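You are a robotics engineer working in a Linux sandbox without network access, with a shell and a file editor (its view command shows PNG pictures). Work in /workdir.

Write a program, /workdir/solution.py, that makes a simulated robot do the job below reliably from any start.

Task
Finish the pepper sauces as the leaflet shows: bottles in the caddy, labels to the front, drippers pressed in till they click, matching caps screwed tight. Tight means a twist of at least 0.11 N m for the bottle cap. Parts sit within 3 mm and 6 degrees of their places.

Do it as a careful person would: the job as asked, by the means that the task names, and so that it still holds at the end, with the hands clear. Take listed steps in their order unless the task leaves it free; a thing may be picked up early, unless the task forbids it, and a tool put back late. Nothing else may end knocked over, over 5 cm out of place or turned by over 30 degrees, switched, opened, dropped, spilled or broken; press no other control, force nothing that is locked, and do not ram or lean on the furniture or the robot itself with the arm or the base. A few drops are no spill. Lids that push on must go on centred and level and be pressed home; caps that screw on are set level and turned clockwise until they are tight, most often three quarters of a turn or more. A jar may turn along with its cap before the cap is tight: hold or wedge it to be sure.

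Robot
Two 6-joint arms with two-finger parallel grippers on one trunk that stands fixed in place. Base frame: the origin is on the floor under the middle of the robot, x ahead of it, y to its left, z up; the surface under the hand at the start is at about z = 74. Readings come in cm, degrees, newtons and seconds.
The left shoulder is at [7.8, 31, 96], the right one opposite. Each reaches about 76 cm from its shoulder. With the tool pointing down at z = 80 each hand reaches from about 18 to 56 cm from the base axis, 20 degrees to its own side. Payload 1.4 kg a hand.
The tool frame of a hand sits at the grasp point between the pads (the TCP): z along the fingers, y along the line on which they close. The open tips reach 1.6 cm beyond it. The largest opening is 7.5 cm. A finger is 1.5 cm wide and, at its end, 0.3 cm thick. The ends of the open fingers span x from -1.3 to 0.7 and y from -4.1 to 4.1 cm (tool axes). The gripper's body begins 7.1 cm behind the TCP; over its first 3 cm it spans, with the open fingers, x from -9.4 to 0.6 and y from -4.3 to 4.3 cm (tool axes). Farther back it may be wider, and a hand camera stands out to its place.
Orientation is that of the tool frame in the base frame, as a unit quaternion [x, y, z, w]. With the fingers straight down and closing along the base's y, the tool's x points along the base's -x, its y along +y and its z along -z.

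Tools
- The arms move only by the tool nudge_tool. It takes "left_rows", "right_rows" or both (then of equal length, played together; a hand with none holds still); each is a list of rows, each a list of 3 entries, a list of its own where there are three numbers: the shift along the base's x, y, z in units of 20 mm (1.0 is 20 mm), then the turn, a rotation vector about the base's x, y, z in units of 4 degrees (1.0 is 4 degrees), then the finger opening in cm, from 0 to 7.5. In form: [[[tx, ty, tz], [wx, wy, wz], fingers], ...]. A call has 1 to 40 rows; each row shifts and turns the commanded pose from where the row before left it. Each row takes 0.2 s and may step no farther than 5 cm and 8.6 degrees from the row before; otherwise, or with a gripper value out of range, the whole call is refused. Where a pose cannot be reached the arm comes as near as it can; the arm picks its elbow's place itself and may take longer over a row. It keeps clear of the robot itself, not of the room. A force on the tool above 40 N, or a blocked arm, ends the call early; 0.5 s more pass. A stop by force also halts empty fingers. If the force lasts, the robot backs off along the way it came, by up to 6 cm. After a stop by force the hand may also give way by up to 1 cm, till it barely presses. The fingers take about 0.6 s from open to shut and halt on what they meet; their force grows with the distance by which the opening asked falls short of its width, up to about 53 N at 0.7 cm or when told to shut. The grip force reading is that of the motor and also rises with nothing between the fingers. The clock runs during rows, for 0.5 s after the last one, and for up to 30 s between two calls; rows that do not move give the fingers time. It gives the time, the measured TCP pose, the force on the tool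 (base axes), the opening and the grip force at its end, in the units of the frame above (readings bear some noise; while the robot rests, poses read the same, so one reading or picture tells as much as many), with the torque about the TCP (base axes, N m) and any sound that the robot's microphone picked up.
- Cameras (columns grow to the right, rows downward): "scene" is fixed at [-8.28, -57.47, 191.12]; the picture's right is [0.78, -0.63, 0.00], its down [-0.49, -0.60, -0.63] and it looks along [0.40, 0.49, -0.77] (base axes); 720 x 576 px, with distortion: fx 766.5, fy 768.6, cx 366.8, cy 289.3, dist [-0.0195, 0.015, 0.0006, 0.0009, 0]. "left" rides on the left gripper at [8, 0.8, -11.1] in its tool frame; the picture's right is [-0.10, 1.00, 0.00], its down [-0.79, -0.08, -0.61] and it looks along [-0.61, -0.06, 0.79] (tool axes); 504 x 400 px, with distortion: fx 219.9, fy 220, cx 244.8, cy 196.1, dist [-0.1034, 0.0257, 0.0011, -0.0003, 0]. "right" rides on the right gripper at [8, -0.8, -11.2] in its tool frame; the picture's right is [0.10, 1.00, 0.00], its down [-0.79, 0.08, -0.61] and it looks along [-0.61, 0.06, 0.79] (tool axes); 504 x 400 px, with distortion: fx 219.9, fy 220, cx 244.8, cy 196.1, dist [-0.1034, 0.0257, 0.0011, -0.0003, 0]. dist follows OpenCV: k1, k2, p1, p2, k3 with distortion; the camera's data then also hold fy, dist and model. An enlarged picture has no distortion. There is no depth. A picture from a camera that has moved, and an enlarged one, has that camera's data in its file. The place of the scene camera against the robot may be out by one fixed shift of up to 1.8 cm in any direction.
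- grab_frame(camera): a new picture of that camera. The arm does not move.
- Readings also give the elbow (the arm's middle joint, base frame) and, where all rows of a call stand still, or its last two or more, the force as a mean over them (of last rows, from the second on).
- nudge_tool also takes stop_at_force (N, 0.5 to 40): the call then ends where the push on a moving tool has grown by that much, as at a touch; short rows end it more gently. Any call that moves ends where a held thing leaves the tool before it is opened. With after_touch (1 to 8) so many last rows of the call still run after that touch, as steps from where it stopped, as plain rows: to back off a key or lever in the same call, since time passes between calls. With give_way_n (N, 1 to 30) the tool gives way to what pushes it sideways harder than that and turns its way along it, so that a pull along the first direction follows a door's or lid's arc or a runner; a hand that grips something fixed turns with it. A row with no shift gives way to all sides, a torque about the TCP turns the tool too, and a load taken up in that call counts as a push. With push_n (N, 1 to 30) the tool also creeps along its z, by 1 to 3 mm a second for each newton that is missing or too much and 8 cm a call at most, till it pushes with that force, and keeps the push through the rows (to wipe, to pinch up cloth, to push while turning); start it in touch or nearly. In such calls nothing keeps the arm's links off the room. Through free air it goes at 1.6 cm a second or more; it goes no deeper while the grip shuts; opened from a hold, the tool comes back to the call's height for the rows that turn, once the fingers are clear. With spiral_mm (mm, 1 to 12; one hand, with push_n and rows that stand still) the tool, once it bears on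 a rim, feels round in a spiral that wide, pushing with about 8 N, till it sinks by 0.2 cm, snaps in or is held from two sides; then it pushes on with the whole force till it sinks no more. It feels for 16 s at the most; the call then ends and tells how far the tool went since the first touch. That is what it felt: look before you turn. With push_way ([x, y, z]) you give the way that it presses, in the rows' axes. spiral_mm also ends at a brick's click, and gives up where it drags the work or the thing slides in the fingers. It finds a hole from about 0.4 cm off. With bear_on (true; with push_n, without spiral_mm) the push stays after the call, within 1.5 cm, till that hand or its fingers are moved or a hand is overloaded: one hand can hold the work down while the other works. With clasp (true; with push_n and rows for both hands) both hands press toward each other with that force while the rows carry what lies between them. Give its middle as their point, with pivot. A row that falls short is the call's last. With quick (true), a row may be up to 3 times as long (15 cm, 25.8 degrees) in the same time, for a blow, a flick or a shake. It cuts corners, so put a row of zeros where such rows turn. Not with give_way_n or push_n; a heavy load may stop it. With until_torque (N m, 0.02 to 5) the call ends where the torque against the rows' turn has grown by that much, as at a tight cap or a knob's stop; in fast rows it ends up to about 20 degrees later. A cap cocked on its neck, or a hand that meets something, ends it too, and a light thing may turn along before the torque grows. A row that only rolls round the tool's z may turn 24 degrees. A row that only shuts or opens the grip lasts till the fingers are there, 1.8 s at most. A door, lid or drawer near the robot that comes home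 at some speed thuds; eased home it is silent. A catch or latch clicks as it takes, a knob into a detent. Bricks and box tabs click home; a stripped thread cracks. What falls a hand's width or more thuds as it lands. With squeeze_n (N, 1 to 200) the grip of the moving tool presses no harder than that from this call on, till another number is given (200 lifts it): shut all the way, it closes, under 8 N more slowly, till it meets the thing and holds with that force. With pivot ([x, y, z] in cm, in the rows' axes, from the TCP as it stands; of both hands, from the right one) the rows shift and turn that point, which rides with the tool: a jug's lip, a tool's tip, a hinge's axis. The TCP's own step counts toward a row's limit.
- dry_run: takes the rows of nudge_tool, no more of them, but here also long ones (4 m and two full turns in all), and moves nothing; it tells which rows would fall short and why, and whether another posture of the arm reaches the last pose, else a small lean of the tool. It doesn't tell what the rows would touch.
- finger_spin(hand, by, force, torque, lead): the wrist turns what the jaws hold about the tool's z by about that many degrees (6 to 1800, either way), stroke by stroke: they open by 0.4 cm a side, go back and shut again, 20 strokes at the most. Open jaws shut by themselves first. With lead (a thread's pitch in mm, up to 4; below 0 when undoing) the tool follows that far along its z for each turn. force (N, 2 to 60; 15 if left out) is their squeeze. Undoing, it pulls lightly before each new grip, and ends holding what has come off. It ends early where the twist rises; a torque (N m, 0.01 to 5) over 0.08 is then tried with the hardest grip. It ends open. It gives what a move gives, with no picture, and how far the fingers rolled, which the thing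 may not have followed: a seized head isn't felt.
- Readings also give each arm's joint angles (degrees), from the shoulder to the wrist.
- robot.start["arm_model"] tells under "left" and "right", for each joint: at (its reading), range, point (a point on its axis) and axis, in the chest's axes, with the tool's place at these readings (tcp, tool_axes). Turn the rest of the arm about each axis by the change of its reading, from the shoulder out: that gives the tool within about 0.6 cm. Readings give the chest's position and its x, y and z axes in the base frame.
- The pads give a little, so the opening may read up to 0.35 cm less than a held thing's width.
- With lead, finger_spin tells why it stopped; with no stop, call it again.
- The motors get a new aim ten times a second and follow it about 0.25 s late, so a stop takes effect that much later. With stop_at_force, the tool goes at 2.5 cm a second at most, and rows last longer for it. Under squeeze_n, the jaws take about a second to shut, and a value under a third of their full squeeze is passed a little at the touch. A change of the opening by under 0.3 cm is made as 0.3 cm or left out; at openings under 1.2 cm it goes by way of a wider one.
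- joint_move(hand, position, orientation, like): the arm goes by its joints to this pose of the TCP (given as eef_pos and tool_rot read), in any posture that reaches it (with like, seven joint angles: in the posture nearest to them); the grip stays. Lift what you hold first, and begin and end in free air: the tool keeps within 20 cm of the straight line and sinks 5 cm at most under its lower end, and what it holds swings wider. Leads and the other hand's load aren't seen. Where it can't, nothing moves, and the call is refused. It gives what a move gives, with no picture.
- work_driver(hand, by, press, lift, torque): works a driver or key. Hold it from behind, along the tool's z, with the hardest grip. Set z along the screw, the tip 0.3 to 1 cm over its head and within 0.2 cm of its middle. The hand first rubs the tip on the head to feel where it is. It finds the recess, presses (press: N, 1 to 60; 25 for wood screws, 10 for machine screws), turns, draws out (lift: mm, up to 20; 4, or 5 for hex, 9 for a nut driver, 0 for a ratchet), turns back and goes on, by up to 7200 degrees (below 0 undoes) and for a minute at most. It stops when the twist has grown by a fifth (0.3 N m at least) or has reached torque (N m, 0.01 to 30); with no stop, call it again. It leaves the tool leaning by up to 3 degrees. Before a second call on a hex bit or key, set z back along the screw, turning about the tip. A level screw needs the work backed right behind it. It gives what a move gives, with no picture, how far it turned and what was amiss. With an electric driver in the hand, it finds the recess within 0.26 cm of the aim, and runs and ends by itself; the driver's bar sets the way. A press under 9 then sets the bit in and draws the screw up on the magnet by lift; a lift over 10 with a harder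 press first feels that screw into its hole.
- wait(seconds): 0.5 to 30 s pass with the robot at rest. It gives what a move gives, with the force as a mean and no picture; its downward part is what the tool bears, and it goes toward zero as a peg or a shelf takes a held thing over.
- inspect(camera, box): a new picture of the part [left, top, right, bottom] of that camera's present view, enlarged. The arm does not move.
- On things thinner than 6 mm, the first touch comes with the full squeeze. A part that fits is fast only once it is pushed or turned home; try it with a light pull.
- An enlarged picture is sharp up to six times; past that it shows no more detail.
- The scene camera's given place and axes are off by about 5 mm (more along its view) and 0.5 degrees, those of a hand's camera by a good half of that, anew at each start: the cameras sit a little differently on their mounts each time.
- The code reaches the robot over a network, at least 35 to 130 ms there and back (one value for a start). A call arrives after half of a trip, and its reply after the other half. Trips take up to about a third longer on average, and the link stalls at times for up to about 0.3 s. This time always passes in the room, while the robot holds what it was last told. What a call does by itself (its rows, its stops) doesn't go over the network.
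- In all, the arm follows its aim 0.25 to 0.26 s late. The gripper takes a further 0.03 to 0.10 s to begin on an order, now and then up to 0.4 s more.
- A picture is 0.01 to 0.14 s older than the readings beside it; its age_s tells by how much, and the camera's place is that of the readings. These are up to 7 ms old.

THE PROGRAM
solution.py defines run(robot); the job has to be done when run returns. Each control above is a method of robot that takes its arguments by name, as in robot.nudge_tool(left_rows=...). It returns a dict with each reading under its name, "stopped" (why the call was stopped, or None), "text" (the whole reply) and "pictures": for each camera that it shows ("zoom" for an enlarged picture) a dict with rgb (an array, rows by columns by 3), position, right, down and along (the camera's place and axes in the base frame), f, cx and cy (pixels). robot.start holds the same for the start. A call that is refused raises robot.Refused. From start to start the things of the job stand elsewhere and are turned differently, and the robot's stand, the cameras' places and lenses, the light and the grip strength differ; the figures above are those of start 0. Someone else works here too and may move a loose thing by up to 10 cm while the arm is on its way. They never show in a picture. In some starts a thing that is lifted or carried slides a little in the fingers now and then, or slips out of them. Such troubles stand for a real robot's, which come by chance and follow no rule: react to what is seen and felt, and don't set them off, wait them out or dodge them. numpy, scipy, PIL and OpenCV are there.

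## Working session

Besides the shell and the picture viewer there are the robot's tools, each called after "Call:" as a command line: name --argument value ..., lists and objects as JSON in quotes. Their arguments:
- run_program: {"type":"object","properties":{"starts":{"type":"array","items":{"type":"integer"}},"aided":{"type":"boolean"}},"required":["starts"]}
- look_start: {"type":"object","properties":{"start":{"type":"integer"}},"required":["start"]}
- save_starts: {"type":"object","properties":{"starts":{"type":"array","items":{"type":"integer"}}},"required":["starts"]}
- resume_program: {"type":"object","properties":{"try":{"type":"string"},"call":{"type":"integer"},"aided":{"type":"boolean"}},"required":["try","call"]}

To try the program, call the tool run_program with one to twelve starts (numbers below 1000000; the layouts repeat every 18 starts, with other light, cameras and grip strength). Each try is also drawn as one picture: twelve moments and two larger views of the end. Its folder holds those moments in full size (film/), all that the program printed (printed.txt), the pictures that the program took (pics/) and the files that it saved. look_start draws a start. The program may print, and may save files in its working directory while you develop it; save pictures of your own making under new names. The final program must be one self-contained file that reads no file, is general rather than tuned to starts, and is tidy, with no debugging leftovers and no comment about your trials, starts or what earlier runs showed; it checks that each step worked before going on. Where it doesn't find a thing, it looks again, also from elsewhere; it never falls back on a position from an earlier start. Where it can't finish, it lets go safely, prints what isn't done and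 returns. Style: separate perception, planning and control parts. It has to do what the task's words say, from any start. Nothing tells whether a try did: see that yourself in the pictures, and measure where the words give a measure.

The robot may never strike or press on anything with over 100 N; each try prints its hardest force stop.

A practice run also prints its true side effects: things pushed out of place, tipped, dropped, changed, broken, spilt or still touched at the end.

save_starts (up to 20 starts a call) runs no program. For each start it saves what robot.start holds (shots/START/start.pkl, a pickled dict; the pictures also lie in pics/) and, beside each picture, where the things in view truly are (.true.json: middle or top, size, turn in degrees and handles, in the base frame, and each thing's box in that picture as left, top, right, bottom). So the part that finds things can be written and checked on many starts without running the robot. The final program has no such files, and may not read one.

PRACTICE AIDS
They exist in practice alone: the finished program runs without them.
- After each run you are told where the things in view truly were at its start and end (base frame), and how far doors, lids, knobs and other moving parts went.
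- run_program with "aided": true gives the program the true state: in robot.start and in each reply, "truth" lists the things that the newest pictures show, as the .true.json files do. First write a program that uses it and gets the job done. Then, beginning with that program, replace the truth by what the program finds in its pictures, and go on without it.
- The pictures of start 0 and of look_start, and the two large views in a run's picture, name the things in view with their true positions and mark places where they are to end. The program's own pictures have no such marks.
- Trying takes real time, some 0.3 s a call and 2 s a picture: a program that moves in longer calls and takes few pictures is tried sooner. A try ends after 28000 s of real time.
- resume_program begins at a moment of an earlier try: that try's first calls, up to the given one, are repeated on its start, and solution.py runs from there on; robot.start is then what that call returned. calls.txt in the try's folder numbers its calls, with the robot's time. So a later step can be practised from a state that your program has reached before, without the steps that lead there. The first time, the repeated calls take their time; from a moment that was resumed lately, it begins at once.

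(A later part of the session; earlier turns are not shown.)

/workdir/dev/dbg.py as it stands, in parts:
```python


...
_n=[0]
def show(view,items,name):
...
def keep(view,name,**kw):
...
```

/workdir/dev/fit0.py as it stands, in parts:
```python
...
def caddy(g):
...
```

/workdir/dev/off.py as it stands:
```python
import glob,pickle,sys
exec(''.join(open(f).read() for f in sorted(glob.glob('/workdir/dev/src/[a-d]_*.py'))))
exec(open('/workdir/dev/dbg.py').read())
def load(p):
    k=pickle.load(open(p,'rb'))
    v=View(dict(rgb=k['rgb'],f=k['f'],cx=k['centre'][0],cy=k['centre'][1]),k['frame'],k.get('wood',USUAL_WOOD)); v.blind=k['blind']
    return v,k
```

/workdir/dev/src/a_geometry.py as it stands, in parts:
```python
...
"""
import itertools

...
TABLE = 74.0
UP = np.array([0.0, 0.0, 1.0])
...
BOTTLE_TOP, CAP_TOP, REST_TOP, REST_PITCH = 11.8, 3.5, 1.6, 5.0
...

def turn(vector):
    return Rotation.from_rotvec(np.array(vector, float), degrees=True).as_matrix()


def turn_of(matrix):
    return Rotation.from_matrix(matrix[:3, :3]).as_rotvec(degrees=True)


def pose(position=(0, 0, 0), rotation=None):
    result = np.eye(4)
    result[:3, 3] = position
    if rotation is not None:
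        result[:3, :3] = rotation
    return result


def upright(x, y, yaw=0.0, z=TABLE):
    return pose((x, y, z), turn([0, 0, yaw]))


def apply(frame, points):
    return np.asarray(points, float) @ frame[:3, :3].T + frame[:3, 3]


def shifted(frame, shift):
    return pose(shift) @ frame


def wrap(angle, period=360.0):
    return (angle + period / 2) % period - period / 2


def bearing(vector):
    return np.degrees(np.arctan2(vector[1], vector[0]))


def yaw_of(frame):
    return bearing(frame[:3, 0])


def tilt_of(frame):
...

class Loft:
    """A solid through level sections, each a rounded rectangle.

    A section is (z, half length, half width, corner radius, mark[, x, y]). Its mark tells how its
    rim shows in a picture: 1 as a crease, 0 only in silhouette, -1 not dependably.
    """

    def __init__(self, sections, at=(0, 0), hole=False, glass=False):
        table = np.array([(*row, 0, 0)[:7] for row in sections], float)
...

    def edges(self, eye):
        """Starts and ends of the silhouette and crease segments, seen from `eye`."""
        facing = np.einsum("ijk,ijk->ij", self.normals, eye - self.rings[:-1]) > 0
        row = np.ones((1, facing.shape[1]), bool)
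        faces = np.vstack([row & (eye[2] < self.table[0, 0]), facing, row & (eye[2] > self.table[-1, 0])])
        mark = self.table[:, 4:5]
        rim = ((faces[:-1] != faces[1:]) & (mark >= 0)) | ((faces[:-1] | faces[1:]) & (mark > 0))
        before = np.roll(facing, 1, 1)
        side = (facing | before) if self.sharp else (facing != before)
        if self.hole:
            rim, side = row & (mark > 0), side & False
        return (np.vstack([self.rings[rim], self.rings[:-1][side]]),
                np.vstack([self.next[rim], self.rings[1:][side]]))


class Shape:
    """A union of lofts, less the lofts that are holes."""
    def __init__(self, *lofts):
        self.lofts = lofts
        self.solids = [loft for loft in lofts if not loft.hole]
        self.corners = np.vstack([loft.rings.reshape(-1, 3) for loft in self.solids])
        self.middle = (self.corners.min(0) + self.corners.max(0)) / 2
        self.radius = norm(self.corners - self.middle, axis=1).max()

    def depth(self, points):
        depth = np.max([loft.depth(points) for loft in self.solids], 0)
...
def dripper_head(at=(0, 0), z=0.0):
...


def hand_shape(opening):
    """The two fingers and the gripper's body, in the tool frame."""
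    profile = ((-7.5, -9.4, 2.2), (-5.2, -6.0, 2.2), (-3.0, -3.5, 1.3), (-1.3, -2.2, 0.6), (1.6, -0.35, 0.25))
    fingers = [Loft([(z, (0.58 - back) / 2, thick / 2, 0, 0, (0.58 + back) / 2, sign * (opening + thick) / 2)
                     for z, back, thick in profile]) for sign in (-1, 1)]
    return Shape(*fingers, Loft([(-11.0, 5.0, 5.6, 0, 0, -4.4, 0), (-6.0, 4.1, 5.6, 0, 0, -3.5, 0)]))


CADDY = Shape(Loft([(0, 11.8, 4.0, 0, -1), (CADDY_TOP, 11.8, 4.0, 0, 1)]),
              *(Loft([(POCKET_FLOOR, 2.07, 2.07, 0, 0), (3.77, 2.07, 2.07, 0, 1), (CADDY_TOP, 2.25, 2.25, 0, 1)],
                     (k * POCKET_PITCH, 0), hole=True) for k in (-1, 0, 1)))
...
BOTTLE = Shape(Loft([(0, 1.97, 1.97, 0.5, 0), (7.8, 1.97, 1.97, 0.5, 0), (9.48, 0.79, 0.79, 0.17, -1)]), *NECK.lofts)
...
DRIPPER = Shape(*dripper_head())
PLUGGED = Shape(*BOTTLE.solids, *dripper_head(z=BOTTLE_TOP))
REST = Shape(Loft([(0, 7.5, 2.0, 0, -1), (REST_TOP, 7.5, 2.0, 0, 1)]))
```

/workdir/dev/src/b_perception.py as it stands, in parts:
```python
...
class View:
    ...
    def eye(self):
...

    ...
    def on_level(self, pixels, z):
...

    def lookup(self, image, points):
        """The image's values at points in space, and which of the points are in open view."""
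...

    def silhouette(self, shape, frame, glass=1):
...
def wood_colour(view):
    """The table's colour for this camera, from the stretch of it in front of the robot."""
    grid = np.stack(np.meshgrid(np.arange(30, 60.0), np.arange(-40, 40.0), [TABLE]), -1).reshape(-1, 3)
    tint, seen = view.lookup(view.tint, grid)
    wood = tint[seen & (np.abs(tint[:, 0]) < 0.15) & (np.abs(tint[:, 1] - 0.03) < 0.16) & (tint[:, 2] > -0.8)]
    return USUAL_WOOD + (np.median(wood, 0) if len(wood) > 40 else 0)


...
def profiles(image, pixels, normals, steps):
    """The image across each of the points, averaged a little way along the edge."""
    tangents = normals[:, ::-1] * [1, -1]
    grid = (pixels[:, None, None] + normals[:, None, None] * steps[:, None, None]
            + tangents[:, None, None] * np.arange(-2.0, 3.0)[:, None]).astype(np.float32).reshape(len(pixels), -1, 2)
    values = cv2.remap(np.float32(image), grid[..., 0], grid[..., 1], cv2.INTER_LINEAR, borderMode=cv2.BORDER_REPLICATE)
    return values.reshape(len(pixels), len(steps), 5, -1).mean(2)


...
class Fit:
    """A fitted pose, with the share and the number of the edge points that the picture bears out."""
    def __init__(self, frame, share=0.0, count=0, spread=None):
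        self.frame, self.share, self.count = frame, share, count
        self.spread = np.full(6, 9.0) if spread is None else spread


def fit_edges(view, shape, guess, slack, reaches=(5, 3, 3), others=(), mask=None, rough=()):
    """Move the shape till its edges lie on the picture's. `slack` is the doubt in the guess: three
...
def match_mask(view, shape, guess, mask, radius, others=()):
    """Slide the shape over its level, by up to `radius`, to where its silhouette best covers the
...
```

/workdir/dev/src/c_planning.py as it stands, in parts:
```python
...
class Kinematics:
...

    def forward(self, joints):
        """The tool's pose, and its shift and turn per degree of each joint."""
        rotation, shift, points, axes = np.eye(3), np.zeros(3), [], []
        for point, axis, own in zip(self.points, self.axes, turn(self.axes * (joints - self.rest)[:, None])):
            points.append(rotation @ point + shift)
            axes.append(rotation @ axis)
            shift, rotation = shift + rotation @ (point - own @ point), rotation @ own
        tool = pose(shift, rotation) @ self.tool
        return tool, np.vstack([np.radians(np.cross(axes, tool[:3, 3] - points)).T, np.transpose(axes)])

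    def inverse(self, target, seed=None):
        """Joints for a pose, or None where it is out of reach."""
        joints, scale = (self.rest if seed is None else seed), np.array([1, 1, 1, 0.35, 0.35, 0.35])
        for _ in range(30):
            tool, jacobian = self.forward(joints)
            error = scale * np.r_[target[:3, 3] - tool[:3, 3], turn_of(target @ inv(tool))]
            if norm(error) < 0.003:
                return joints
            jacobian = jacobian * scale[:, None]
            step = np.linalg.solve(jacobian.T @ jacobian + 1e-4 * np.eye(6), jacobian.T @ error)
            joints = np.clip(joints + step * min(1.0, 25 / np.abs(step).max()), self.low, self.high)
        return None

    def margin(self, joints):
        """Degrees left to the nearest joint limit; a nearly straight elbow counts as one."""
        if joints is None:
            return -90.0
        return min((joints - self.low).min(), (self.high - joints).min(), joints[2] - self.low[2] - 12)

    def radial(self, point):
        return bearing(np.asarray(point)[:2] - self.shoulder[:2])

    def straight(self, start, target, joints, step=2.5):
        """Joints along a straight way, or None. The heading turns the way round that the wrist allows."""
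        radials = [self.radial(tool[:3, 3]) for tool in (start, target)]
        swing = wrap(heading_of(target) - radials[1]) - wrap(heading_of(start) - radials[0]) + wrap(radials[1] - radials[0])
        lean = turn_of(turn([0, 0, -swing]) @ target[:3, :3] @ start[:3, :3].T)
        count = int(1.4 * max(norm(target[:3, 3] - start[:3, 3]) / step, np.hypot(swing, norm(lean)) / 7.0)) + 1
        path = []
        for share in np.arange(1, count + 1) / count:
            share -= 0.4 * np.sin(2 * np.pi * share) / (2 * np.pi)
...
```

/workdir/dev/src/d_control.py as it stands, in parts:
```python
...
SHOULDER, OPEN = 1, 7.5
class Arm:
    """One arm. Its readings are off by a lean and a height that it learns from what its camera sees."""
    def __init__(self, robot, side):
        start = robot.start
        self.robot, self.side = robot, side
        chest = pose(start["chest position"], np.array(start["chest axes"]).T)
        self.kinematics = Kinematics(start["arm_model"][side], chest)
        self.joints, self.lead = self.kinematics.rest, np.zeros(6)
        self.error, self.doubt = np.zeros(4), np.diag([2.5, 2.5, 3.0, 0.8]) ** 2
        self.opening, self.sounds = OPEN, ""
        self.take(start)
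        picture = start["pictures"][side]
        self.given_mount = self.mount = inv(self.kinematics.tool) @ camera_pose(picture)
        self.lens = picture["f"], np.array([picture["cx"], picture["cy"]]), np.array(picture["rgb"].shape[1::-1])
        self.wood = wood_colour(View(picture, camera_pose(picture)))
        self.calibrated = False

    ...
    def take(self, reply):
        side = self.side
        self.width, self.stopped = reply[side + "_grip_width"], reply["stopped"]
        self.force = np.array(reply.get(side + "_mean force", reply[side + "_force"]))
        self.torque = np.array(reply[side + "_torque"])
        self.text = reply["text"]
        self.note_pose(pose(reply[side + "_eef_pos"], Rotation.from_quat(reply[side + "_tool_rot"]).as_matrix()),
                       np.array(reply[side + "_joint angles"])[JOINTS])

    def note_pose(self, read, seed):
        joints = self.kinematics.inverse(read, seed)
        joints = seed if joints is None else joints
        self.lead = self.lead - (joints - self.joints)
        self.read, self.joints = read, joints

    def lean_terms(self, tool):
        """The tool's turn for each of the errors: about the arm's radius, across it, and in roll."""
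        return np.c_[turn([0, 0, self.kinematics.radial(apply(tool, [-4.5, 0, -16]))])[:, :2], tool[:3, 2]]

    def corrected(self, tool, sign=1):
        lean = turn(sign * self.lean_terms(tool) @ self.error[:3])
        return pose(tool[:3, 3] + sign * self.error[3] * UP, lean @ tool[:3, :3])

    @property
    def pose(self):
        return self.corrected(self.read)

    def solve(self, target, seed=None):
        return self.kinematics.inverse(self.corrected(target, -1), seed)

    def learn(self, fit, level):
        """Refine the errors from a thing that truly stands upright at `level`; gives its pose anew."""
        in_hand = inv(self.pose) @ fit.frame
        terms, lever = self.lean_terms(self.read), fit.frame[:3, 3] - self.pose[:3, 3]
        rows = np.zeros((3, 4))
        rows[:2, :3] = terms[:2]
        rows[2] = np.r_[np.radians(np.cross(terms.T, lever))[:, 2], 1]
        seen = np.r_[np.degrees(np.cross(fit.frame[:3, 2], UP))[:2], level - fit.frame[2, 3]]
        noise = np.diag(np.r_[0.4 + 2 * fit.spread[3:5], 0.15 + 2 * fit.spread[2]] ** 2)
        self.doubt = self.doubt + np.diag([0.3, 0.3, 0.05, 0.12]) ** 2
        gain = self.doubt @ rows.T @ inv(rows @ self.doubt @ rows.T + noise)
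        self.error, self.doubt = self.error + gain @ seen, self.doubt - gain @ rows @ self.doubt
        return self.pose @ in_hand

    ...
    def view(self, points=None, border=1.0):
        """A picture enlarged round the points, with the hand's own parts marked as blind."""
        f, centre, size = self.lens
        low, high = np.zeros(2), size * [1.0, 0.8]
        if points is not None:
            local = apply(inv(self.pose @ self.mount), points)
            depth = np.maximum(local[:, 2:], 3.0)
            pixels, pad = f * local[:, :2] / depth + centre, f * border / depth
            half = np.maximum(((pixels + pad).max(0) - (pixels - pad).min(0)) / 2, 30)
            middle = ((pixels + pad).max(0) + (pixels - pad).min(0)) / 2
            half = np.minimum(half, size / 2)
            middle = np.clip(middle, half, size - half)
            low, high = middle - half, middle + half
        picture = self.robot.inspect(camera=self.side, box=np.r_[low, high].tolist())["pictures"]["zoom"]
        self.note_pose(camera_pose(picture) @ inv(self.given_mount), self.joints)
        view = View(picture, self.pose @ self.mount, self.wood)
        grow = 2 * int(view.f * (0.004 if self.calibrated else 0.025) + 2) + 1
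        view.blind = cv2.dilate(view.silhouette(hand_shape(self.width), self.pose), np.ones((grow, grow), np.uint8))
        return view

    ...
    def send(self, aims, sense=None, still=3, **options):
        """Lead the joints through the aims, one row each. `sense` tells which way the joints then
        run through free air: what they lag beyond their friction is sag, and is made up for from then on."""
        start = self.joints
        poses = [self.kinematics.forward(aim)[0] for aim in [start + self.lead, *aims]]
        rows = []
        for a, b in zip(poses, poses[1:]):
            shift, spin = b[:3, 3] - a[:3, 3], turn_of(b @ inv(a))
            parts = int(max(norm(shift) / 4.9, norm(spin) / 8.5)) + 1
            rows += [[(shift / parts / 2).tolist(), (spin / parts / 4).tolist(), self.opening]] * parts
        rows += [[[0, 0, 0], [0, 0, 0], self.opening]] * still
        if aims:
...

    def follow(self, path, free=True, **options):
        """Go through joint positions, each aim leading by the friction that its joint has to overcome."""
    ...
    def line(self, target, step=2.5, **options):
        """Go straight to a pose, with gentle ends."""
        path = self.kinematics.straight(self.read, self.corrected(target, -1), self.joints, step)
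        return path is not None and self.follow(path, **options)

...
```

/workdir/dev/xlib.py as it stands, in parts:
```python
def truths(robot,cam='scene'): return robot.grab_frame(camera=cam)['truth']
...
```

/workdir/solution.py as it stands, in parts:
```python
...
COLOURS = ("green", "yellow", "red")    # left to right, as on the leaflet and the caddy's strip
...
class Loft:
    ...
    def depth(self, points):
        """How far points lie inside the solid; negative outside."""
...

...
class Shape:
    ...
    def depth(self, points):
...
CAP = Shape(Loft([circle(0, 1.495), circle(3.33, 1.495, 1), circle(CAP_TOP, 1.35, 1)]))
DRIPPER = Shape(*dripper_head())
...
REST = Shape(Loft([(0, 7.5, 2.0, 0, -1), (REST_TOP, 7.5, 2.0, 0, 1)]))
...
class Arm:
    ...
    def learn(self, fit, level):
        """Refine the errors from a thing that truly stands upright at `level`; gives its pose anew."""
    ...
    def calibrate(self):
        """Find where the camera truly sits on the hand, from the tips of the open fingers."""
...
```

View /workdir/runs/020_start1/film.png

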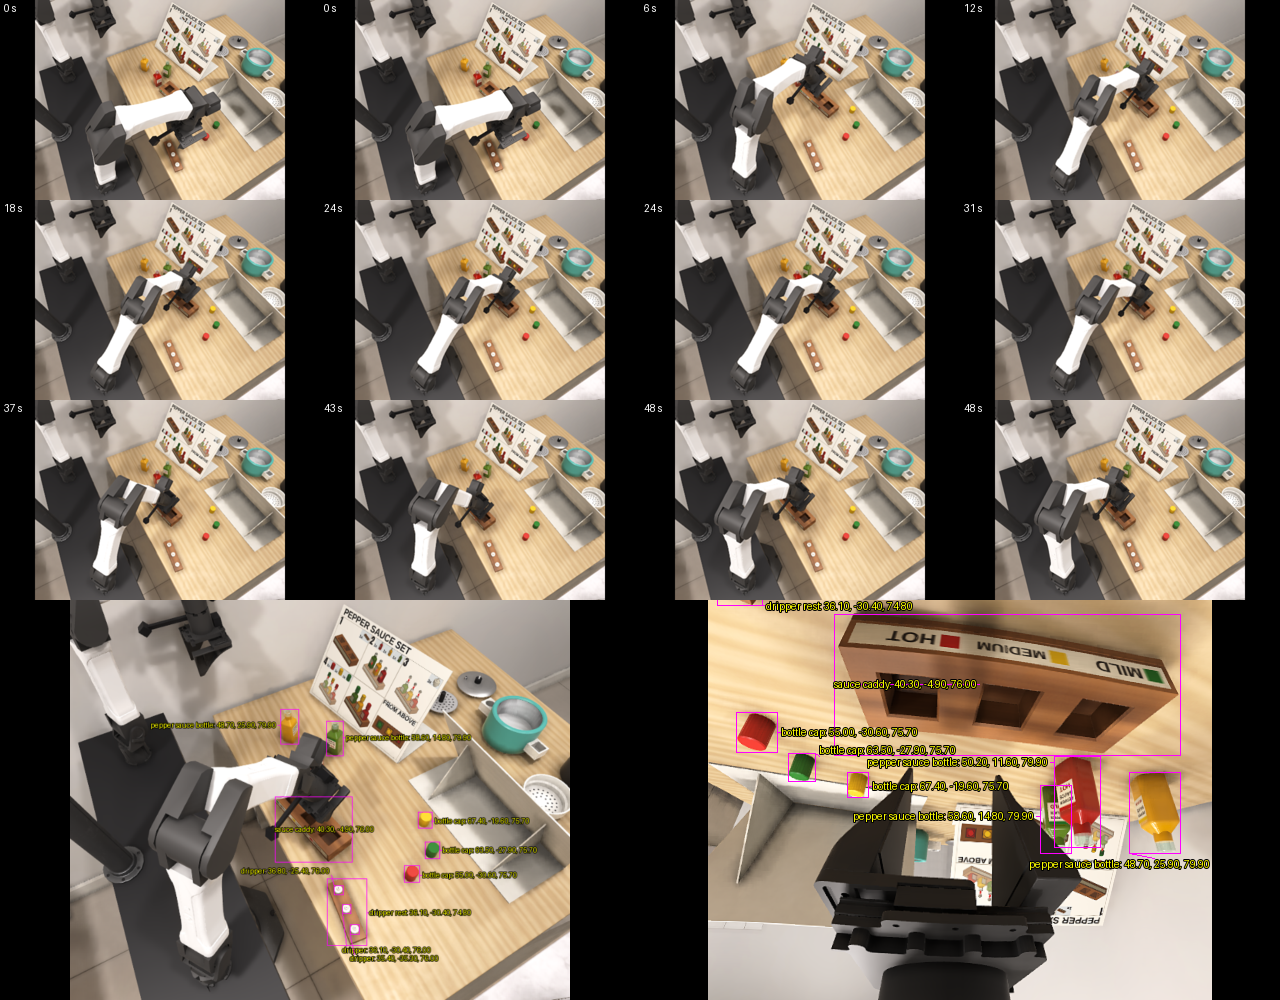

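```bash
cd /workdir/dev; cp -r src src_old1; python3 - <<'E'
p='src/a_geometry.py'; s=open(p).read()
old=s[s.index("def turn(vector)"):s.index("class Loft")]
new='''def turn(vector):
    """The rotation matrix of a rotation vector. Like the helpers below, it also takes stacks."""
    vector = np.array(vector, float)
    return Rotation.from_rotvec(vector.reshape(-1, 3), degrees=True).as_matrix().reshape(*vector.shape, 3)


def turn_of(frame):
    matrix = frame[..., :3, :3]
    return Rotation.from_matrix(matrix.reshape(-1, 3, 3)).as_rotvec(degrees=True).reshape(matrix.shape[:-1])


def about_z(angle):
    return turn(np.multiply.outer(angle, UP))


def pose(position=(0, 0, 0), rotation=np.eye(3)):
    result = np.zeros((*np.broadcast_shapes(np.shape(position)[:-1], rotation.shape[:-2]), 4, 4))
    result[..., :3, :3], result[..., :3, 3], result[..., 3, 3] = rotation, position, 1
    return result


def place_of(frame):
    return frame[..., :3, 3]


def upright(place, yaw=0.0, z=TABLE):
    return pose(np.asarray(place, float)[..., :2] @ np.eye(2, 3) + z * UP, about_z(yaw))


def apply(frame, points):
    offset = place_of(frame) if np.ndim(points) == 1 or frame.ndim == 2 else place_of(frame)[..., None, :]
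    return np.asarray(points, float) @ frame[..., :3, :3].swapaxes(-1, -2) + offset


def shifted(frame, shift):
    return pose(shift) @ frame


def wrap(angle, period=360.0):
    return (angle + period / 2) % period - period / 2


def bearing(vector):
    return np.degrees(np.arctan2(vector[..., 1], vector[..., 0]))


def yaw_of(frame):
    return bearing(frame[..., :3, 0])


def tilt_of(frame):
    """How far a frame's z leans from the vertical, whether it points up or down."""
    return np.degrees(np.arccos(np.minimum(np.abs(frame[..., 2, 2]), 1)))


def apart(a, b):
    return norm(a[..., :2, 3] - b[..., :2, 3], axis=-1)


def grid(*axes):
    return np.stack(np.meshgrid(*axes, indexing="ij"), -1).reshape(-1, len(axes)).astype(float)


def hand_pose(position, heading, tilt=0.0):
    """The fingers point down, then swing forward by `tilt`; the camera trails the heading."""
    return pose(position, about_z(heading) @ turn(np.multiply.outer(tilt, [0, -1, 0])) @ np.diag([-1.0, 1.0, -1.0]))


def heading_of(hand):
    return bearing(hand[..., :3, 1]) - 90.0


'''
s=s.replace(old,new)
s=s.replace('''    def edges(self, eye):
        """Starts and ends of the silhouette''','''    def cloud(self, spacing=1.5):
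        """Points that fill a sharp loft, or lie round the rims of a round one."""
        if not self.sharp:
            return self.rings[:, ::4].reshape(-1, 3)
        table, points = self.table, []
        for z in np.linspace(table[0, 0], table[-1, 0], int(np.ptp(table[:, 0]) / spacing) + 2):
            a, b, x, y = (np.interp(z, table[:, 0], table[:, k]) for k in (1, 2, 5, 6))
            points.append(grid(*(np.linspace(m - h, m + h, int(2 * h / spacing) + 2) for m, h in ((x, a), (y, b))), [z]))
        return np.vstack(points)

    def edges(self, eye):
        """Starts and ends of the silhouette''')
s=s.replace('''        self.radius = norm(self.corners - self.middle, axis=1).max()
''','''        self.radius = norm(self.corners - self.middle, axis=1).max()
        self.cloud = np.vstack([loft.cloud() for loft in self.solids])
''')
s=s.replace("def hand_shape(opening):","@functools.lru_cache(64)\ndef hand_shape(opening):").replace("import itertools","import functools\nimport itertools")
s=s.replace("PLUGGED = Shape(*BOTTLE.solids, *dripper_head(z=BOTTLE_TOP))\n","PLUGGED = Shape(*BOTTLE.solids, *dripper_head(z=BOTTLE_TOP))\n")
s+='''

class Thing:
    """A part of the job. It rides on its carrier, which is another part or an arm, or lies loose."""

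    def __init__(self, name, shape, colour, period=0):
        self.name, self.shape, self.colour = name, shape, colour
        self.period = period        # the turn after which its shape looks the same; 0 if it is round
        self.carrier = self.local = None
        self.faces = np.zeros(360 // (period or 360))   # evidence for each side being the front

    @property
    def known(self):
        return self.local is not None and (not isinstance(self.carrier, Thing) or self.carrier.known)

    @property
    def pose(self):
        return self.local if self.carrier is None else self.carrier.pose @ self.local

    def put(self, frame, carrier=None):
        self.carrier, self.local = carrier, frame if carrier is None else inv(carrier.pose) @ frame

    def forget(self):
        self.carrier = self.local = None
        self.faces[:] = 0

    def rides_on(self, other):
        return self.carrier is other or (isinstance(self.carrier, Thing) and self.carrier.rides_on(other))

    @property
    def front(self):
        """The turn from its pose to the one that has its label or strip toward -y, or None while in doubt."""
        order = np.argsort(self.faces)
        best, second = self.faces[order[-1]], self.faces[order[-2]]
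        if best - second > 0.3 and (best > 0.3 or second < -0.3):
            return pose(rotation=about_z(order[-1] * self.period))
        return None
'''
open(p,'w').write(s)

p='src/c_planning.py'; s=open(p).read()
s=s[:s.index("    def forward(self")]+'''    def forward(self, joints):
        """The tool's pose, its shift and turn per degree of each joint, and the joints' places."""
        spins = turn(self.axes * (joints - self.rest)[..., None])
        links = pose(self.points - (spins @ self.points[..., None])[..., 0], spins)
        for k in range(1, 6):
            links[..., k, :, :] = links[..., k - 1, :, :] @ links[..., k, :, :]
        axes, points = ((links[..., :3, :3] @ own[..., None])[..., 0] for own in (self.axes, self.points))
        points, tool = points + place_of(links), links[..., -1, :, :] @ self.tool
        shifts = np.radians(np.cross(axes, place_of(tool)[..., None, :] - points))
        return tool, np.concatenate([shifts, axes], -1).swapaxes(-1, -2), points

    def radial(self, point):
        return bearing(point - self.shoulder)

    def distance(self, point):
        return norm((point - self.shoulder)[..., :2], axis=-1)

    def twist(self, tool):
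        """The hand's heading, counted from the way out from the shoulder."""
        return wrap(heading_of(tool) - self.radial(place_of(tool)))

    def inverse(self, target, joints=None):
        """Joints for poses; they are not numbers where a pose is out of reach."""
        if joints is None:
            joints = np.tile(self.rest, (*target.shape[:-2], 1))
            joints[..., 0] += self.axes[0, 2] * (self.radial(place_of(target)) - self.radial(place_of(self.tool)))
            joints[..., 5] += self.axes[5, 2] * (self.twist(target) - self.twist(self.tool))
        scale = np.array([1, 1, 1, 0.35, 0.35, 0.35])
        for _ in range(20):
            tool, jacobian, _ = self.forward(joints)
            error = scale * np.concatenate([place_of(target - tool), turn_of(target @ inv(tool))], -1)
            found = norm(error, axis=-1, keepdims=True) < 0.003
            if found.all():
                break
            back = jacobian.swapaxes(-1, -2) * scale
            step = np.linalg.solve(back @ back.swapaxes(-1, -2) + 1e-4 * np.eye(6), back @ error[..., None])[..., 0]
            joints = np.clip(joints + step * 25 / np.maximum(np.abs(step).max(-1, keepdims=True), 25), self.low, self.high)
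        return np.where(found, joints, np.nan)

    def margin(self, joints):
        """Degrees left to the nearest joint limit; a nearly straight elbow counts as one."""
        room = np.minimum(joints - self.low - [0, 0, 12, 0, 0, 0], self.high - joints).min(-1)
        return np.nan_to_num(room, nan=-90.0)

    def straight(self, start, target, step=2.5):
        """Poses along a straight way with gentle ends. The heading turns the way round that the wrist allows."""
        swing = self.twist(target) - self.twist(start) + wrap(self.radial(place_of(target)) - self.radial(place_of(start)))
        shift, lean = place_of(target - start), turn_of(about_z(-swing) @ target[:3, :3] @ start[:3, :3].T)
        count = int(1.4 * max(norm(shift) / step, np.hypot(swing, norm(lean)) / 7.0)) + 1
        share = np.arange(1, count + 1) / count
        share -= 0.4 * np.sin(2 * np.pi * share) / (2 * np.pi)
        return pose(place_of(start) + np.outer(share, shift),
                    about_z(swing * share) @ turn(np.outer(share, lean)) @ start[:3, :3])


def box(low, high, frame=np.eye(4)):
    return inv(frame @ pose(np.add(low, high) / 2)), np.subtract(high, low) / 2


class Space:
    """The room that an arm has: between the parts, the robot, the other arm and the unsurveyed surroundings."""

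    def __init__(self, scene, arms):
        self.scene, self.arms = scene, arms
        self.fixed = [box((-99, -199, 0), (199, 199, TABLE)), box((-99, -47, 0), (15, 47, 85))]
        self.fixed += [box(arm.kinematics.shoulder + [-6, -6, -20], arm.kinematics.shoulder + [6, 6, 9]) for arm in arms]
        self.bounds = []

    def fence(self):
        """Keep the arms to the stretch of table that the parts take up: beyond it stand the leaflets and other things."""
        scene, self.bounds = self.scene, []
        places = np.array([place_of(thing.pose) for thing in scene.loose()]).reshape(-1, 3)
        behind = apply(scene.caddy.pose, CADDY.corners)[:, 0].max() + 3
        for side, gap, lean in ((1, 7.0, 20.0), (-1, 4.3, 8.0)):
            own = places[side * places[:, 1] > 0]
            foot = pose((max(own[:, 0].max(initial=0) + gap, behind), 0, TABLE), turn([0, lean, 0]))
            self.bounds.append(box((0, -99 if side < 0 else 0, 0), (40, 99 if side > 0 else 15, 27), foot))
            edge = side * max(np.abs(own[:, 1]).max(initial=0) + 14, 44)
            self.bounds.append(box((15, min(edge, 2 * edge), 0), (99, max(edge, 2 * edge), 110)))

    def clearance(self, arm, joints, opening, load=None, ignore=()):
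        """The least gap to anything, for each of some postures. `load` is a thing and its pose in the hand."""
        ignore = [*ignore, *([] if load is None else [load[0]])]
        boxes = self.fixed + self.bounds
        for thing in self.scene.things:
            if thing.known and not any(thing is other or (load and thing.rides_on(load[0])) for other in ignore):
                boxes += [box(loft.rings.min((0, 1)), loft.rings.max((0, 1)), thing.pose) for loft in thing.shape.solids]
        tools, balls = arm.balls(joints)
        hand = apply(tools, hand_shape(round(opening, 1)).cloud)
        cloud = hand if load is None else np.concatenate([hand, apply(tools @ load[1], load[0].shape.cloud)], 1)
        points = np.concatenate([balls[..., :3], cloud], 1).astype(np.float32)
        radii = np.r_[balls[0, :, 3], np.zeros(cloud.shape[1])]
        gaps = np.full(len(joints), 5.0)
        for index, (frame, half) in enumerate(boxes):
            used = slice(None) if index else slice(balls.shape[1] + hand.shape[1])      # a load may stand on the table
            out = np.abs(apply(frame, points[:, used])) - half
            gaps = np.minimum(gaps, (norm(np.maximum(out, 0), axis=-1) + np.minimum(out.max(-1), 0) - radii[used]).min(1))
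        for other in self.arms:
            if other is not arm:
                theirs = other.balls(other.joints)[1]
                between = norm(balls[:, :, None, :3] - theirs[:, :3], axis=-1) - balls[:, :, None, 3] - theirs[:, 3]
                gaps = np.minimum(gaps, between.min((1, 2)))
        return gaps

    def cost(self, arm, tools, opening, load=None, ignore=()):
        """How awkward each of some hand poses is; infinite where it is out of reach or blocked."""
        flat = tools.reshape(-1, 4, 4)
        joints, cost = arm.solve(flat), np.full(len(flat), np.inf)
        margin = arm.kinematics.margin(joints)
        good = margin > 3
        if good.any():
            gaps = self.clearance(arm, joints[good], opening, load, ignore)
            cost[good] = np.where(gaps > 0.25, np.maximum(2.0 - gaps, 0) ** 2 + np.maximum(1 - margin[good] / 15, 0) * 3, np.inf)
        return cost.reshape(tools.shape[:-2])

    def way(self, arm, target):
        """Joints along a clear way to a pose, going up and in toward the shoulder as far as need be; or None."""
        kinematics, start, load = arm.kinematics, arm.pose, arm.load and (arm.load, arm.load.local)
        ends, best = np.array([start, target]), (0.2, None)
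        opening = max(arm.width, arm.opening)
        if np.isnan(arm.solve(target)).any():
            return None
        wanted = min(2.5, self.clearance(arm, np.array([arm.joints, arm.solve(target)]), opening, load).min() - 0.15)
        inward = (kinematics.shoulder - place_of(ends)) * [1, 1, 0] / kinematics.distance(place_of(ends))[:, None]
        for rise, pull in [(None, 0), *sorted(grid([0, 4, 8, 12, 17], [0, 4, 9, 15]).tolist(), key=sum)]:
            stops = [start, target]
            if rise is not None:
                room = np.clip(kinematics.distance(place_of(ends)) - 30, 0, pull)[:, None]
                stops[1:1] = shifted(ends, inward * room + np.outer(ends[:, 2, 3].max() + rise - ends[:, 2, 3], UP))
            path = arm.solve(np.concatenate([kinematics.straight(a, b) for a, b in zip(stops, stops[1:])]))
            if not np.isnan(path).any():
                gap = self.clearance(arm, path, opening, load).min()
                if gap >= wanted:
                    return path
                best = max(best, (gap, path), key=lambda choice: choice[0])
        return best[1]
'''
open(p,'w').write(s)

p='src/d_control.py'; s=open(p).read()
s=s.replace('''        self.opening, self.sounds = OPEN, ""''','''        self.opening, self.load, self.snapped = OPEN, None, False''')
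s=s.replace('''        joints = seed if joints is None else joints
''','''        joints = seed if np.isnan(joints).any() else joints
''')
s=s.replace('''        self.text = reply["text"]
''','''        self.text = reply["text"]
        self.snapped |= any("heard" in line and ("snap" in line or "click" in line) for line in self.text.splitlines())
''')
old=s[s.index("    def lean_terms"):s.index("    def learn")]
new='''    def lean_terms(self, tool):
        """The tool's turn for each of the errors: about the arm's radius, across it, and in roll."""
        radial = about_z(self.kinematics.radial(apply(tool, [-4.5, 0, -16])))
        return np.concatenate([radial[..., :2], tool[..., :3, 2:3]], -1)

    def corrected(self, tool, sign=1):
        lean = turn(sign * self.lean_terms(tool) @ self.error[:3])
        return pose(place_of(tool) + sign * self.error[3] * UP, lean @ tool[..., :3, :3])

    @property
    def pose(self):
        return self.corrected(self.read)

    def solve(self, target):
        return self.kinematics.inverse(self.corrected(target, -1))

    def balls(self, joints):
        """The tool's pose, and balls (x, y, z, radius) that cover the camera, the wrist and the forearm."""
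        tool, _, points = self.kinematics.forward(joints)
        tool = self.corrected(tool)
        forearm = np.moveaxis(np.linspace(points[..., 2, :], points[..., 3, :], 5), 0, -2)
        middles = np.concatenate([apply(tool, [[8.7, 0, -12], [3, 0, -12], [-4.4, 0, -12]]), points[..., 4:5, :], forearm], -2)
        radii = np.broadcast_to([3.2, 2, 5, 5.3, 5, 5, 5, 5, 5], middles.shape[:-1])
        return tool, np.concatenate([middles, radii[..., None]], -1)

'''
s=s.replace(old,new)
s=s.replace('''        path = self.kinematics.straight(self.read, self.corrected(target, -1), self.joints, step)
        return path is not None and self.follow(path, **options)''','''        path = self.solve(self.kinematics.straight(self.pose, target, step))
        return not np.isnan(path).any() and self.follow(path, **options)''')
s=s.replace("view.silhouette(hand_shape(self.width), self.pose)","view.silhouette(hand_shape(round(self.width, 1)), self.pose)")
s=s.replace("poses = [self.kinematics.forward(aim)[0] for aim in [start + self.lead, *aims]]","poses = self.kinematics.forward(np.array([start + self.lead, *aims]))[0]")
open(p,'w').write(s)

p='src/b_perception.py'; s=open(p).read()
s=s.replace('''    grid = np.stack(np.meshgrid(np.arange(30, 60.0), np.arange(-40, 40.0), [TABLE]), -1).reshape(-1, 3)
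    tint, seen = view.lookup(view.tint, grid)''','''    tint, seen = view.lookup(view.tint, grid(range(30, 60), range(-40, 40), [TABLE]))''')
s=s.replace('''    grid = (pixels[:, None, None] + normals[:, None, None] * steps[:, None, None]
            + tangents''','''    taps = (pixels[:, None, None] + normals[:, None, None] * steps[:, None, None]
            + tangents''').replace("cv2.remap(np.float32(image), grid[..., 0], grid[..., 1]","cv2.remap(np.float32(image), taps[..., 0], taps[..., 1]")
open(p,'w').write(s)
E
cat > g2.py <<'E'
exec(open('off.py').read())
import time
st=pickle.load(open('/workdir/shots/0/start.pkl','rb'))
class Rb: start=st
for side,sg in (('left',1),('right',-1)):
    A=Arm(Rb,side); K=A.kinematics
    for p,h,t in (((26,32,102),0,3),((30,30,102),0,28),((30,12,102),0,18),((28,34,100),0,5),((30,32,104),0,10),((32,32,104),0,25),((30,20,102),-20,20)):
        T=hand_pose(np.array(p)*[1,sg,1],h*sg,t); q=A.solve(T); print(side,p,h,t,q,K.margin(q))
g=grid(range(-100,101,10),range(0,61,10))
T=hand_pose([50,-20,82],g[:,0],g[:,1]); t0=time.time(); q=A.solve(T); print(time.time()-t0); print(K.margin(q).reshape(21,7).T.round())
print(len(hand_shape(5.).cloud),len(BOTTLE.cloud),len(CADDY.cloud))
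E
python3 g2.py
```

```text
left (26, 32, 102) 0 3 [ -4.85  -8.03 102.47  82.57  89.74  -4.83] 5.434022115709027
left (30, 30, 102) 0 28 [  0.01 -22.62 115.16  59.46  90.01   0.03] 28.540796574507688
left (30, 12, 102) 0 18 [ 38.02   1.05  93.71  70.88 100.97  36.65] 17.116642840644417
left (28, 34, 100) 0 5 [ -9.11  -5.53 104.65  75.95  89.2   -9.06] 12.053503693370459
left (30, 32, 104) 0 10 [-4.49 -4.88 94.59 80.32 89.22 -4.4 ] 7.683169582807267
left (32, 32, 104) 0 25 [ -4.97 -14.41 104.25  65.24  87.9   -4.49] 22.756715229437802
left (30, 20, 102) -20 20 [ 22.81 -10.85 105.14  65.74  90.96   2.66] 22.257814643376165
right (26, 32, 102) 0 3 [ -4.86  -7.99 102.43  82.57  89.75  -4.87] 5.425937588388237
right (30, 30, 102) 0 28 [ -0.   -22.6  115.13  59.46  89.99  -0.02] 28.53570623745822
right (30, 12, 102) 0 18 [ 38.     1.06  93.68  70.89 100.97  36.61] 17.107859508667005
right (28, 34, 100) 0 5 [ -9.12  -5.5  104.6   75.96  89.21  -9.1 ] 12.043070246118177
right (30, 32, 104) 0 10 [-4.5  -4.84 94.55 80.33 89.22 -4.44] 7.671780804713862
right (32, 32, 104) 0 25 [ -4.98 -14.38 104.21  65.25  87.89  -4.53] 22.74642775415215
right (30, 20, 102) -20 20 [ 22.79 -10.84 105.11  65.76  90.95   2.61] 22.243945165915378
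0.01671147346496582
[[ 11.  21.  30.  29.  27.  26.  24.  23.  22.  21.  20.  20.  20.  21.  21.  22.  24.  25.  27.  28.  30.]
 [  7.  17.  27.  31.  33.  34.  36.  37.  38.  39.  39.  39.  39.  39.  38.  38.  36.  35.  34.  32.  30.]
 [  2.  12.  23.  32.  37.  42.  46.  50.  53.  55.  56.  57.  57.  56.  54.  51.  48.  44.  40.  35.  29.]
 [-90.   7.  18.  30.  41.  49.  56.  62.  67.  71.  70.  70.  70.  71.  69.  65.  59.  53.  45.  36.  25.]
 [-90.   1.  13.  25.  38.  50.  54.  59.  64.  60.  58.  57.  58.  59.  62.  62.  56.  52.  46.  33.  20.]
 [-90. -90.   5.  20.  35.  40.  44.  50.  54.  50.  48.  47.  47.  49.  52.  54.  48.  42.  39.  28.  13.]
 [-90. -90. -90.  12.  28.  30.  35.  42.  46.  42.  39.  38.  38.  40.  44.  47.  39.  32.  29.  22.   4.]]
546 63 476
```

```bash
cd /workdir/dev; cat > src/b_scene.py <<'E'


def seeds(view, thing):
    """Places on the table at which the picture shows a large enough patch of the thing's colour."""
    mask = cv2.morphologyEx(np.uint8(view.mask(thing.colour) & (view.blind == 0)), cv2.MORPH_OPEN, np.ones((2, 2)))
    _, _, stats, middles = cv2.connectedComponentsWithStats(cv2.morphologyEx(mask, cv2.MORPH_CLOSE, np.ones((5, 5))))
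    found = []
    for area, middle in zip(stats[1:, cv2.CC_STAT_AREA], middles[1:]):
        frame = upright(view.on_level(middle, TABLE + thing.shape.middle[2]))
        if area > 15 and 15 < frame[0, 3] < 80 and abs(frame[1, 3]) < 65:
            share = area / max(view.silhouette(thing.shape, frame, glass=0).sum(), 1)
            if 0.15 < share < 4:
                found.append((abs(np.log(share / 0.8)), frame))
    return [frame for _, frame in sorted(found, key=lambda seed: seed[0])[:4]]


def share_of(view, mask, points, others=()):
    """The share of the points that lie on the mask, of those in plain sight, and the share in plain sight."""
    values, seen = view.lookup(mask, points)
    toward = (view.eye - points) / norm(view.eye - points, axis=1, keepdims=True)
    sight = points[:, None] + toward[:, None] * np.linspace(0.3, 18, 36)[:, None]
    for shape, frame in others:
        seen &= ~(shape.depth(apply(inv(frame), sight)) > -0.1).any(1)
    return values[seen].sum() / max(seen.sum(), 1), seen.mean()


class Scene:
    """Where the parts are, as last seen."""

    def __init__(self):
        self.caddy, self.rest = Thing("caddy", CADDY, "brown", 180), Thing("dripper rest", REST, "brown", 180)
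        self.bottles = {colour: Thing(colour + " bottle", BOTTLE, colour, 90) for colour in COLOURS}
        self.caps = {colour: Thing(colour + " cap", CAP, colour) for colour in COLOURS}
        self.drippers = [Thing("dripper", DRIPPER, "white") for _ in COLOURS]
        self.things = [self.caddy, self.rest, *self.bottles.values(), *self.caps.values(), *self.drippers]
        self.cells = grid(range(12, 70), range(-65, 66), [TABLE])
        self.wood = np.zeros(len(self.cells), bool)

    def loose(self):
        return [thing for thing in self.things if thing.known and thing.carrier is None]

    def around(self, thing, frame):
        """The shapes and poses of what may hide a thing that stands at `frame`."""
        nearby = [(other.shape, frame @ inv(thing.pose) @ other.pose if other.rides_on(thing) else other.pose)
                  for other in self.things if other is not thing and other.known]
        return [(shape, at) for shape, at in nearby if apart(at, frame) < shape.radius + thing.shape.radius + 14]

    def examine(self, view, thing, guess, radius, yaws=(0,)):
        """The best fit of an upright thing near a guess. Its `score` tells how well its colour fills its outline."""
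        mask, fits = view.mask(thing.colour), []
        trials = [match_mask(view, thing.shape, guess @ pose(rotation=about_z(yaw)), mask, radius, self.around(thing, guess))
                  for yaw in yaws]
        for frame, score in sorted(trials, key=lambda trial: -trial[1])[:3]:
            if score > 0.2:
                slack = np.array([1, 1, 1, 3, 3, 6 if thing.period else 0.1])
                fits.append(fit_edges(view, thing.shape, frame, slack, others=self.around(thing, frame), mask=mask, rough=(16, 8)))
                fits[-1].score = match_mask(view, thing.shape, fits[-1].frame, mask, 0, self.around(thing, frame))[1]
        return max(fits, key=lambda fit: fit.share + fit.score, default=Fit(guess))

    def stands_free(self, view, thing, frame):
        """Whether the table shows round the foot of a thing, as it does not round a drawing of one."""
        ring = thing.shape.lofts[0].rings[0]
        ring = np.linspace(ring, np.roll(ring, 1, 0), 4).reshape(-1, 3)
        ring = apply(frame, ring * (1 + 1.2 / np.abs(ring).max(0).clip(0.1)))
        wood, seen = share_of(view, view.mask("wood"), ring, [(thing.shape, frame), *self.around(thing, frame)])
        return wood if seen > 0.1 else 0.0

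    def read_faces(self, view, thing):
        """Add what a picture shows of a bottle's label or of the caddy's strip."""
        patch = grid(np.linspace(-10, 10, 30), [-4], [1.8, 2.5, 3.2]) if thing is self.caddy else grid(
            np.linspace(-1.1, 1.1, 7), [-2], np.linspace(4.3, 7.2, 9))
        for side in range(len(thing.faces)):
            frame = thing.pose @ pose(rotation=about_z(side * thing.period))
            points, others = apply(frame, patch), self.around(thing, thing.pose)
            toward = view.eye - points.mean(0)
            facing = -frame[:3, 1] @ toward / norm(toward)
            if facing > 0.15:
                white, seen = share_of(view, view.mask("white"), points, others)
                plain = share_of(view, view.mask(thing.colour), points, others)[0]
                if DEBUG: DEBUG.append(('face', thing.name, side, facing, white, plain, seen, yaw_of(frame)))
                thing.faces[side] += (2 * white - plain) * min(1.0, facing / 0.3) * (seen > 0.4) * seen

    def note_table(self, view):
        wood, seen = view.lookup(cv2.erode(np.uint8(view.mask("wood")), np.ones((3, 3))), self.cells)
        self.wood |= seen & (wood > 0)
E
cat > e17.py <<'E'
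DEBUG=[0]
def run(robot):
    arms=[Arm(robot,'left'),Arm(robot,'right')]; S=Scene(); sp=Space(S,arms)
    TR={}
    out=[]
    def move(A,T):
        p=sp.way(A,T)
        if p is None: print('no way'); return
        A.follow(p)
    for A,sg in zip(arms,(1,-1)): move(A,hand_pose([28,34*sg,101],0,6))
    for A,sg in zip(arms,(1,-1)):
        for i,(p,h,t) in enumerate((((28,34,101),0,6),((30,14,102),0,18),((30,32,102),0,28))):
            move(A,hand_pose(np.array(p)*[1,sg,1],h*sg,t))
            if not A.calibrated: A.calibrate()
            for tt in truths(robot,A.side): TR[tuple(tt.get('centre',[0]))]=tt
            v=A.view(); S.note_table(v); keep(v,f'{A.side}{i}',wood=A.wood); show(v,[],f'{A.side}{i}')
            for th in S.things[:8]:
                best=None
                for seed in seeds(v,th):
                    z=A.view(apply(seed,th.shape.corners)+0,5 if th.period!=180 else 9)
                    f=S.examine(z,th,seed,5,np.arange(0,th.period or 1,15))
                    if not f.count: continue
                    w=S.stands_free(z,th,f.frame)
                    out.append(dict(name=th.name,view=A.side+str(i),score=f.score,share=f.share,count=f.count,wood=w,T=f.frame,seed=seed,spread=f.spread))
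                    if f.score>.45 and f.share>.6 and w>.5 and (best is None or f.score+f.share>best[0].score+best[0].share): best=f,z
                if best:
                    T=A.learn(best[0],TABLE); th.put(upright(place_of(T),yaw_of(T)))
                    if th.period and th is not S.rest: S.read_faces(best[1],th)
                    keep(best[1],f'z_{A.side}{i}_{th.name}',wood=A.wood,T=th.pose)
        print(A.side,A.calibrated,A.error)
    _pk.dump(dict(out=out,truth=list(TR.values()),faces=DEBUG[1:],wood=S.wood),open('survey.pkl','wb'))
    print([t.name for t in S.things[:8] if not t.known])
E
sed -i 's/        self.frame, self.share, self.count = frame, share, count/        self.frame, self.share, self.count, self.score = frame, share, count, 0.0/' src/b_perception.py
cat src/[a-d]_*.py dbg.py xlib.py e17.py > ../solution.py
```

```text
(no output)
```

Call:
run_program --starts '[0,1]' --aided true

```text
start 0: the program ran to its end; ended at 38 s after 132 calls; force stops 0; side effects: none; picture: runs/021_start0/film.png
truly, at the start (base frame, cm): sauce caddy middle [53.3, 5.8, 76.0], turned -143.0 degrees; pepper sauce bottle middle [61.3, 22.7, 79.9], turned -89.0 degrees; pepper sauce bottle middle [56.2, 29.8, 79.9], turned -5.0 degrees; pepper sauce bottle middle [38.8, 23.2, 79.9], turned 38.0 degrees; dripper middle [43.1, -17.9, 76.0], turned -104.0 degrees; bottle cap middle [51.5, -32.0, 75.7], turned -103.0 degrees; dripper middle [41.9, -22.8, 76.0], turned -104.0 degrees; bottle cap middle [54.6, -17.1, 75.7], turned -71.0 degrees; dripper middle [40.6, -27.6, 76.0], turned -104.0 degrees; bottle cap middle [66.3, -12.5, 75.7], turned -101.0 degrees; dripper rest middle [41.9, -22.8, 74.8], turned -104.0 degrees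; measuring cup middle [40.0, -56.0, 93.6], turned -90.0 degrees; rice jar middle [51.5, -58.0, 99.2], turned -80.0 degrees; lid middle [51.5, -58.0, 107.7], turned -80.0 degrees
truly, at the end (base frame, cm): sauce caddy middle [53.3, 5.8, 76.0], turned -143.0 degrees; pepper sauce bottle middle [61.3, 22.7, 79.9], turned -89.0 degrees; pepper sauce bottle middle [56.2, 29.8, 79.9], turned -5.0 degrees; pepper sauce bottle middle [38.8, 23.2, 79.9], turned 38.0 degrees; dripper middle [43.1, -17.9, 76.0], turned -104.0 degrees; bottle cap middle [51.5, -32.0, 75.7], turned -103.0 degrees; dripper middle [41.9, -22.8, 76.0], turned -104.0 degrees; bottle cap middle [54.6, -17.1, 75.7], turned -71.0 degrees; dripper middle [40.6, -27.6, 76.0], turned -104.0 degrees; bottle cap middle [66.3, -12.5, 75.7], turned -101.0 degrees; measuring cup middle [40.0, -56.0, 93.6], turned -90.0 degrees; dripper rest middle [41.9, -22.8, 74.8], turned -104.0 degrees; rice jar middle [51.5, -58.0, 99.2], turned -80.0 degrees; lid middle [51.5, -58.0, 107.7], turned -80.0 degrees
left True [-2.63 -1.13  0.76  0.56]
right True [-1.63 -1.47  2.37  0.61]
[]

start 1: the program ran to its end; ended at 38 s after 121 calls; force stops 0; side effects: none; picture: runs/021_start1/film.png
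truly, at the start (base frame, cm): sauce caddy middle [54.8, -4.7, 76.0], turned -77.0 degrees; pepper sauce bottle middle [58.6, 14.8, 79.9], turned -61.0 degrees; pepper sauce bottle middle [48.7, 25.9, 79.9], turned 36.0 degrees; pepper sauce bottle middle [50.2, 11.6, 79.9], turned 0.0 degrees; dripper middle [36.8, -25.4, 76.0], turned -98.0 degrees; bottle cap middle [63.5, -27.9, 75.7], turned -71.0 degrees; dripper middle [36.1, -30.4, 76.0], turned -98.0 degrees; bottle cap middle [67.4, -19.6, 75.7], turned -108.0 degrees; dripper middle [35.4, -35.3, 76.0], turned -98.0 degrees; bottle cap middle [55.0, -30.6, 75.7], turned 28.0 degrees; dripper rest middle [36.1, -30.4, 74.8], turned -98.0 degrees; rice jar middle [51.5, -68.0, 99.2], turned -80.0 degrees; lid middle [51.5, -68.0, 107.7], turned -80.0 degrees
truly, at the end (base frame, cm): sauce caddy middle [54.8, -4.7, 76.0], turned -77.0 degrees; pepper sauce bottle middle [58.6, 14.8, 79.9], turned -61.0 degrees; pepper sauce bottle middle [48.7, 25.9, 79.9], turned 36.0 degrees; pepper sauce bottle middle [50.2, 11.6, 79.9], turned 0.0 degrees; dripper middle [36.8, -25.4, 76.0], turned -98.0 degrees; bottle cap middle [63.5, -27.9, 75.7], turned -71.0 degrees; dripper middle [36.1, -30.4, 76.0], turned -98.0 degrees; bottle cap middle [67.4, -19.6, 75.7], turned -108.0 degrees; dripper middle [35.4, -35.3, 76.0], turned -98.0 degrees; bottle cap middle [55.0, -30.6, 75.7], turned 28.0 degrees; dripper rest middle [36.1, -30.4, 74.8], turned -98.0 degrees; measuring cup middle [40.0, -66.0, 93.6], turned -90.0 degrees; rice jar middle [51.5, -68.0, 99.2], turned -80.0 degrees; lid middle [51.5, -68.0, 107.7], turned -80.0 degrees
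left True [-0.71 -1.39  1.56  0.82]
right True [ 2.8  -0.49 -0.6   0.17]
['green bottle']
```

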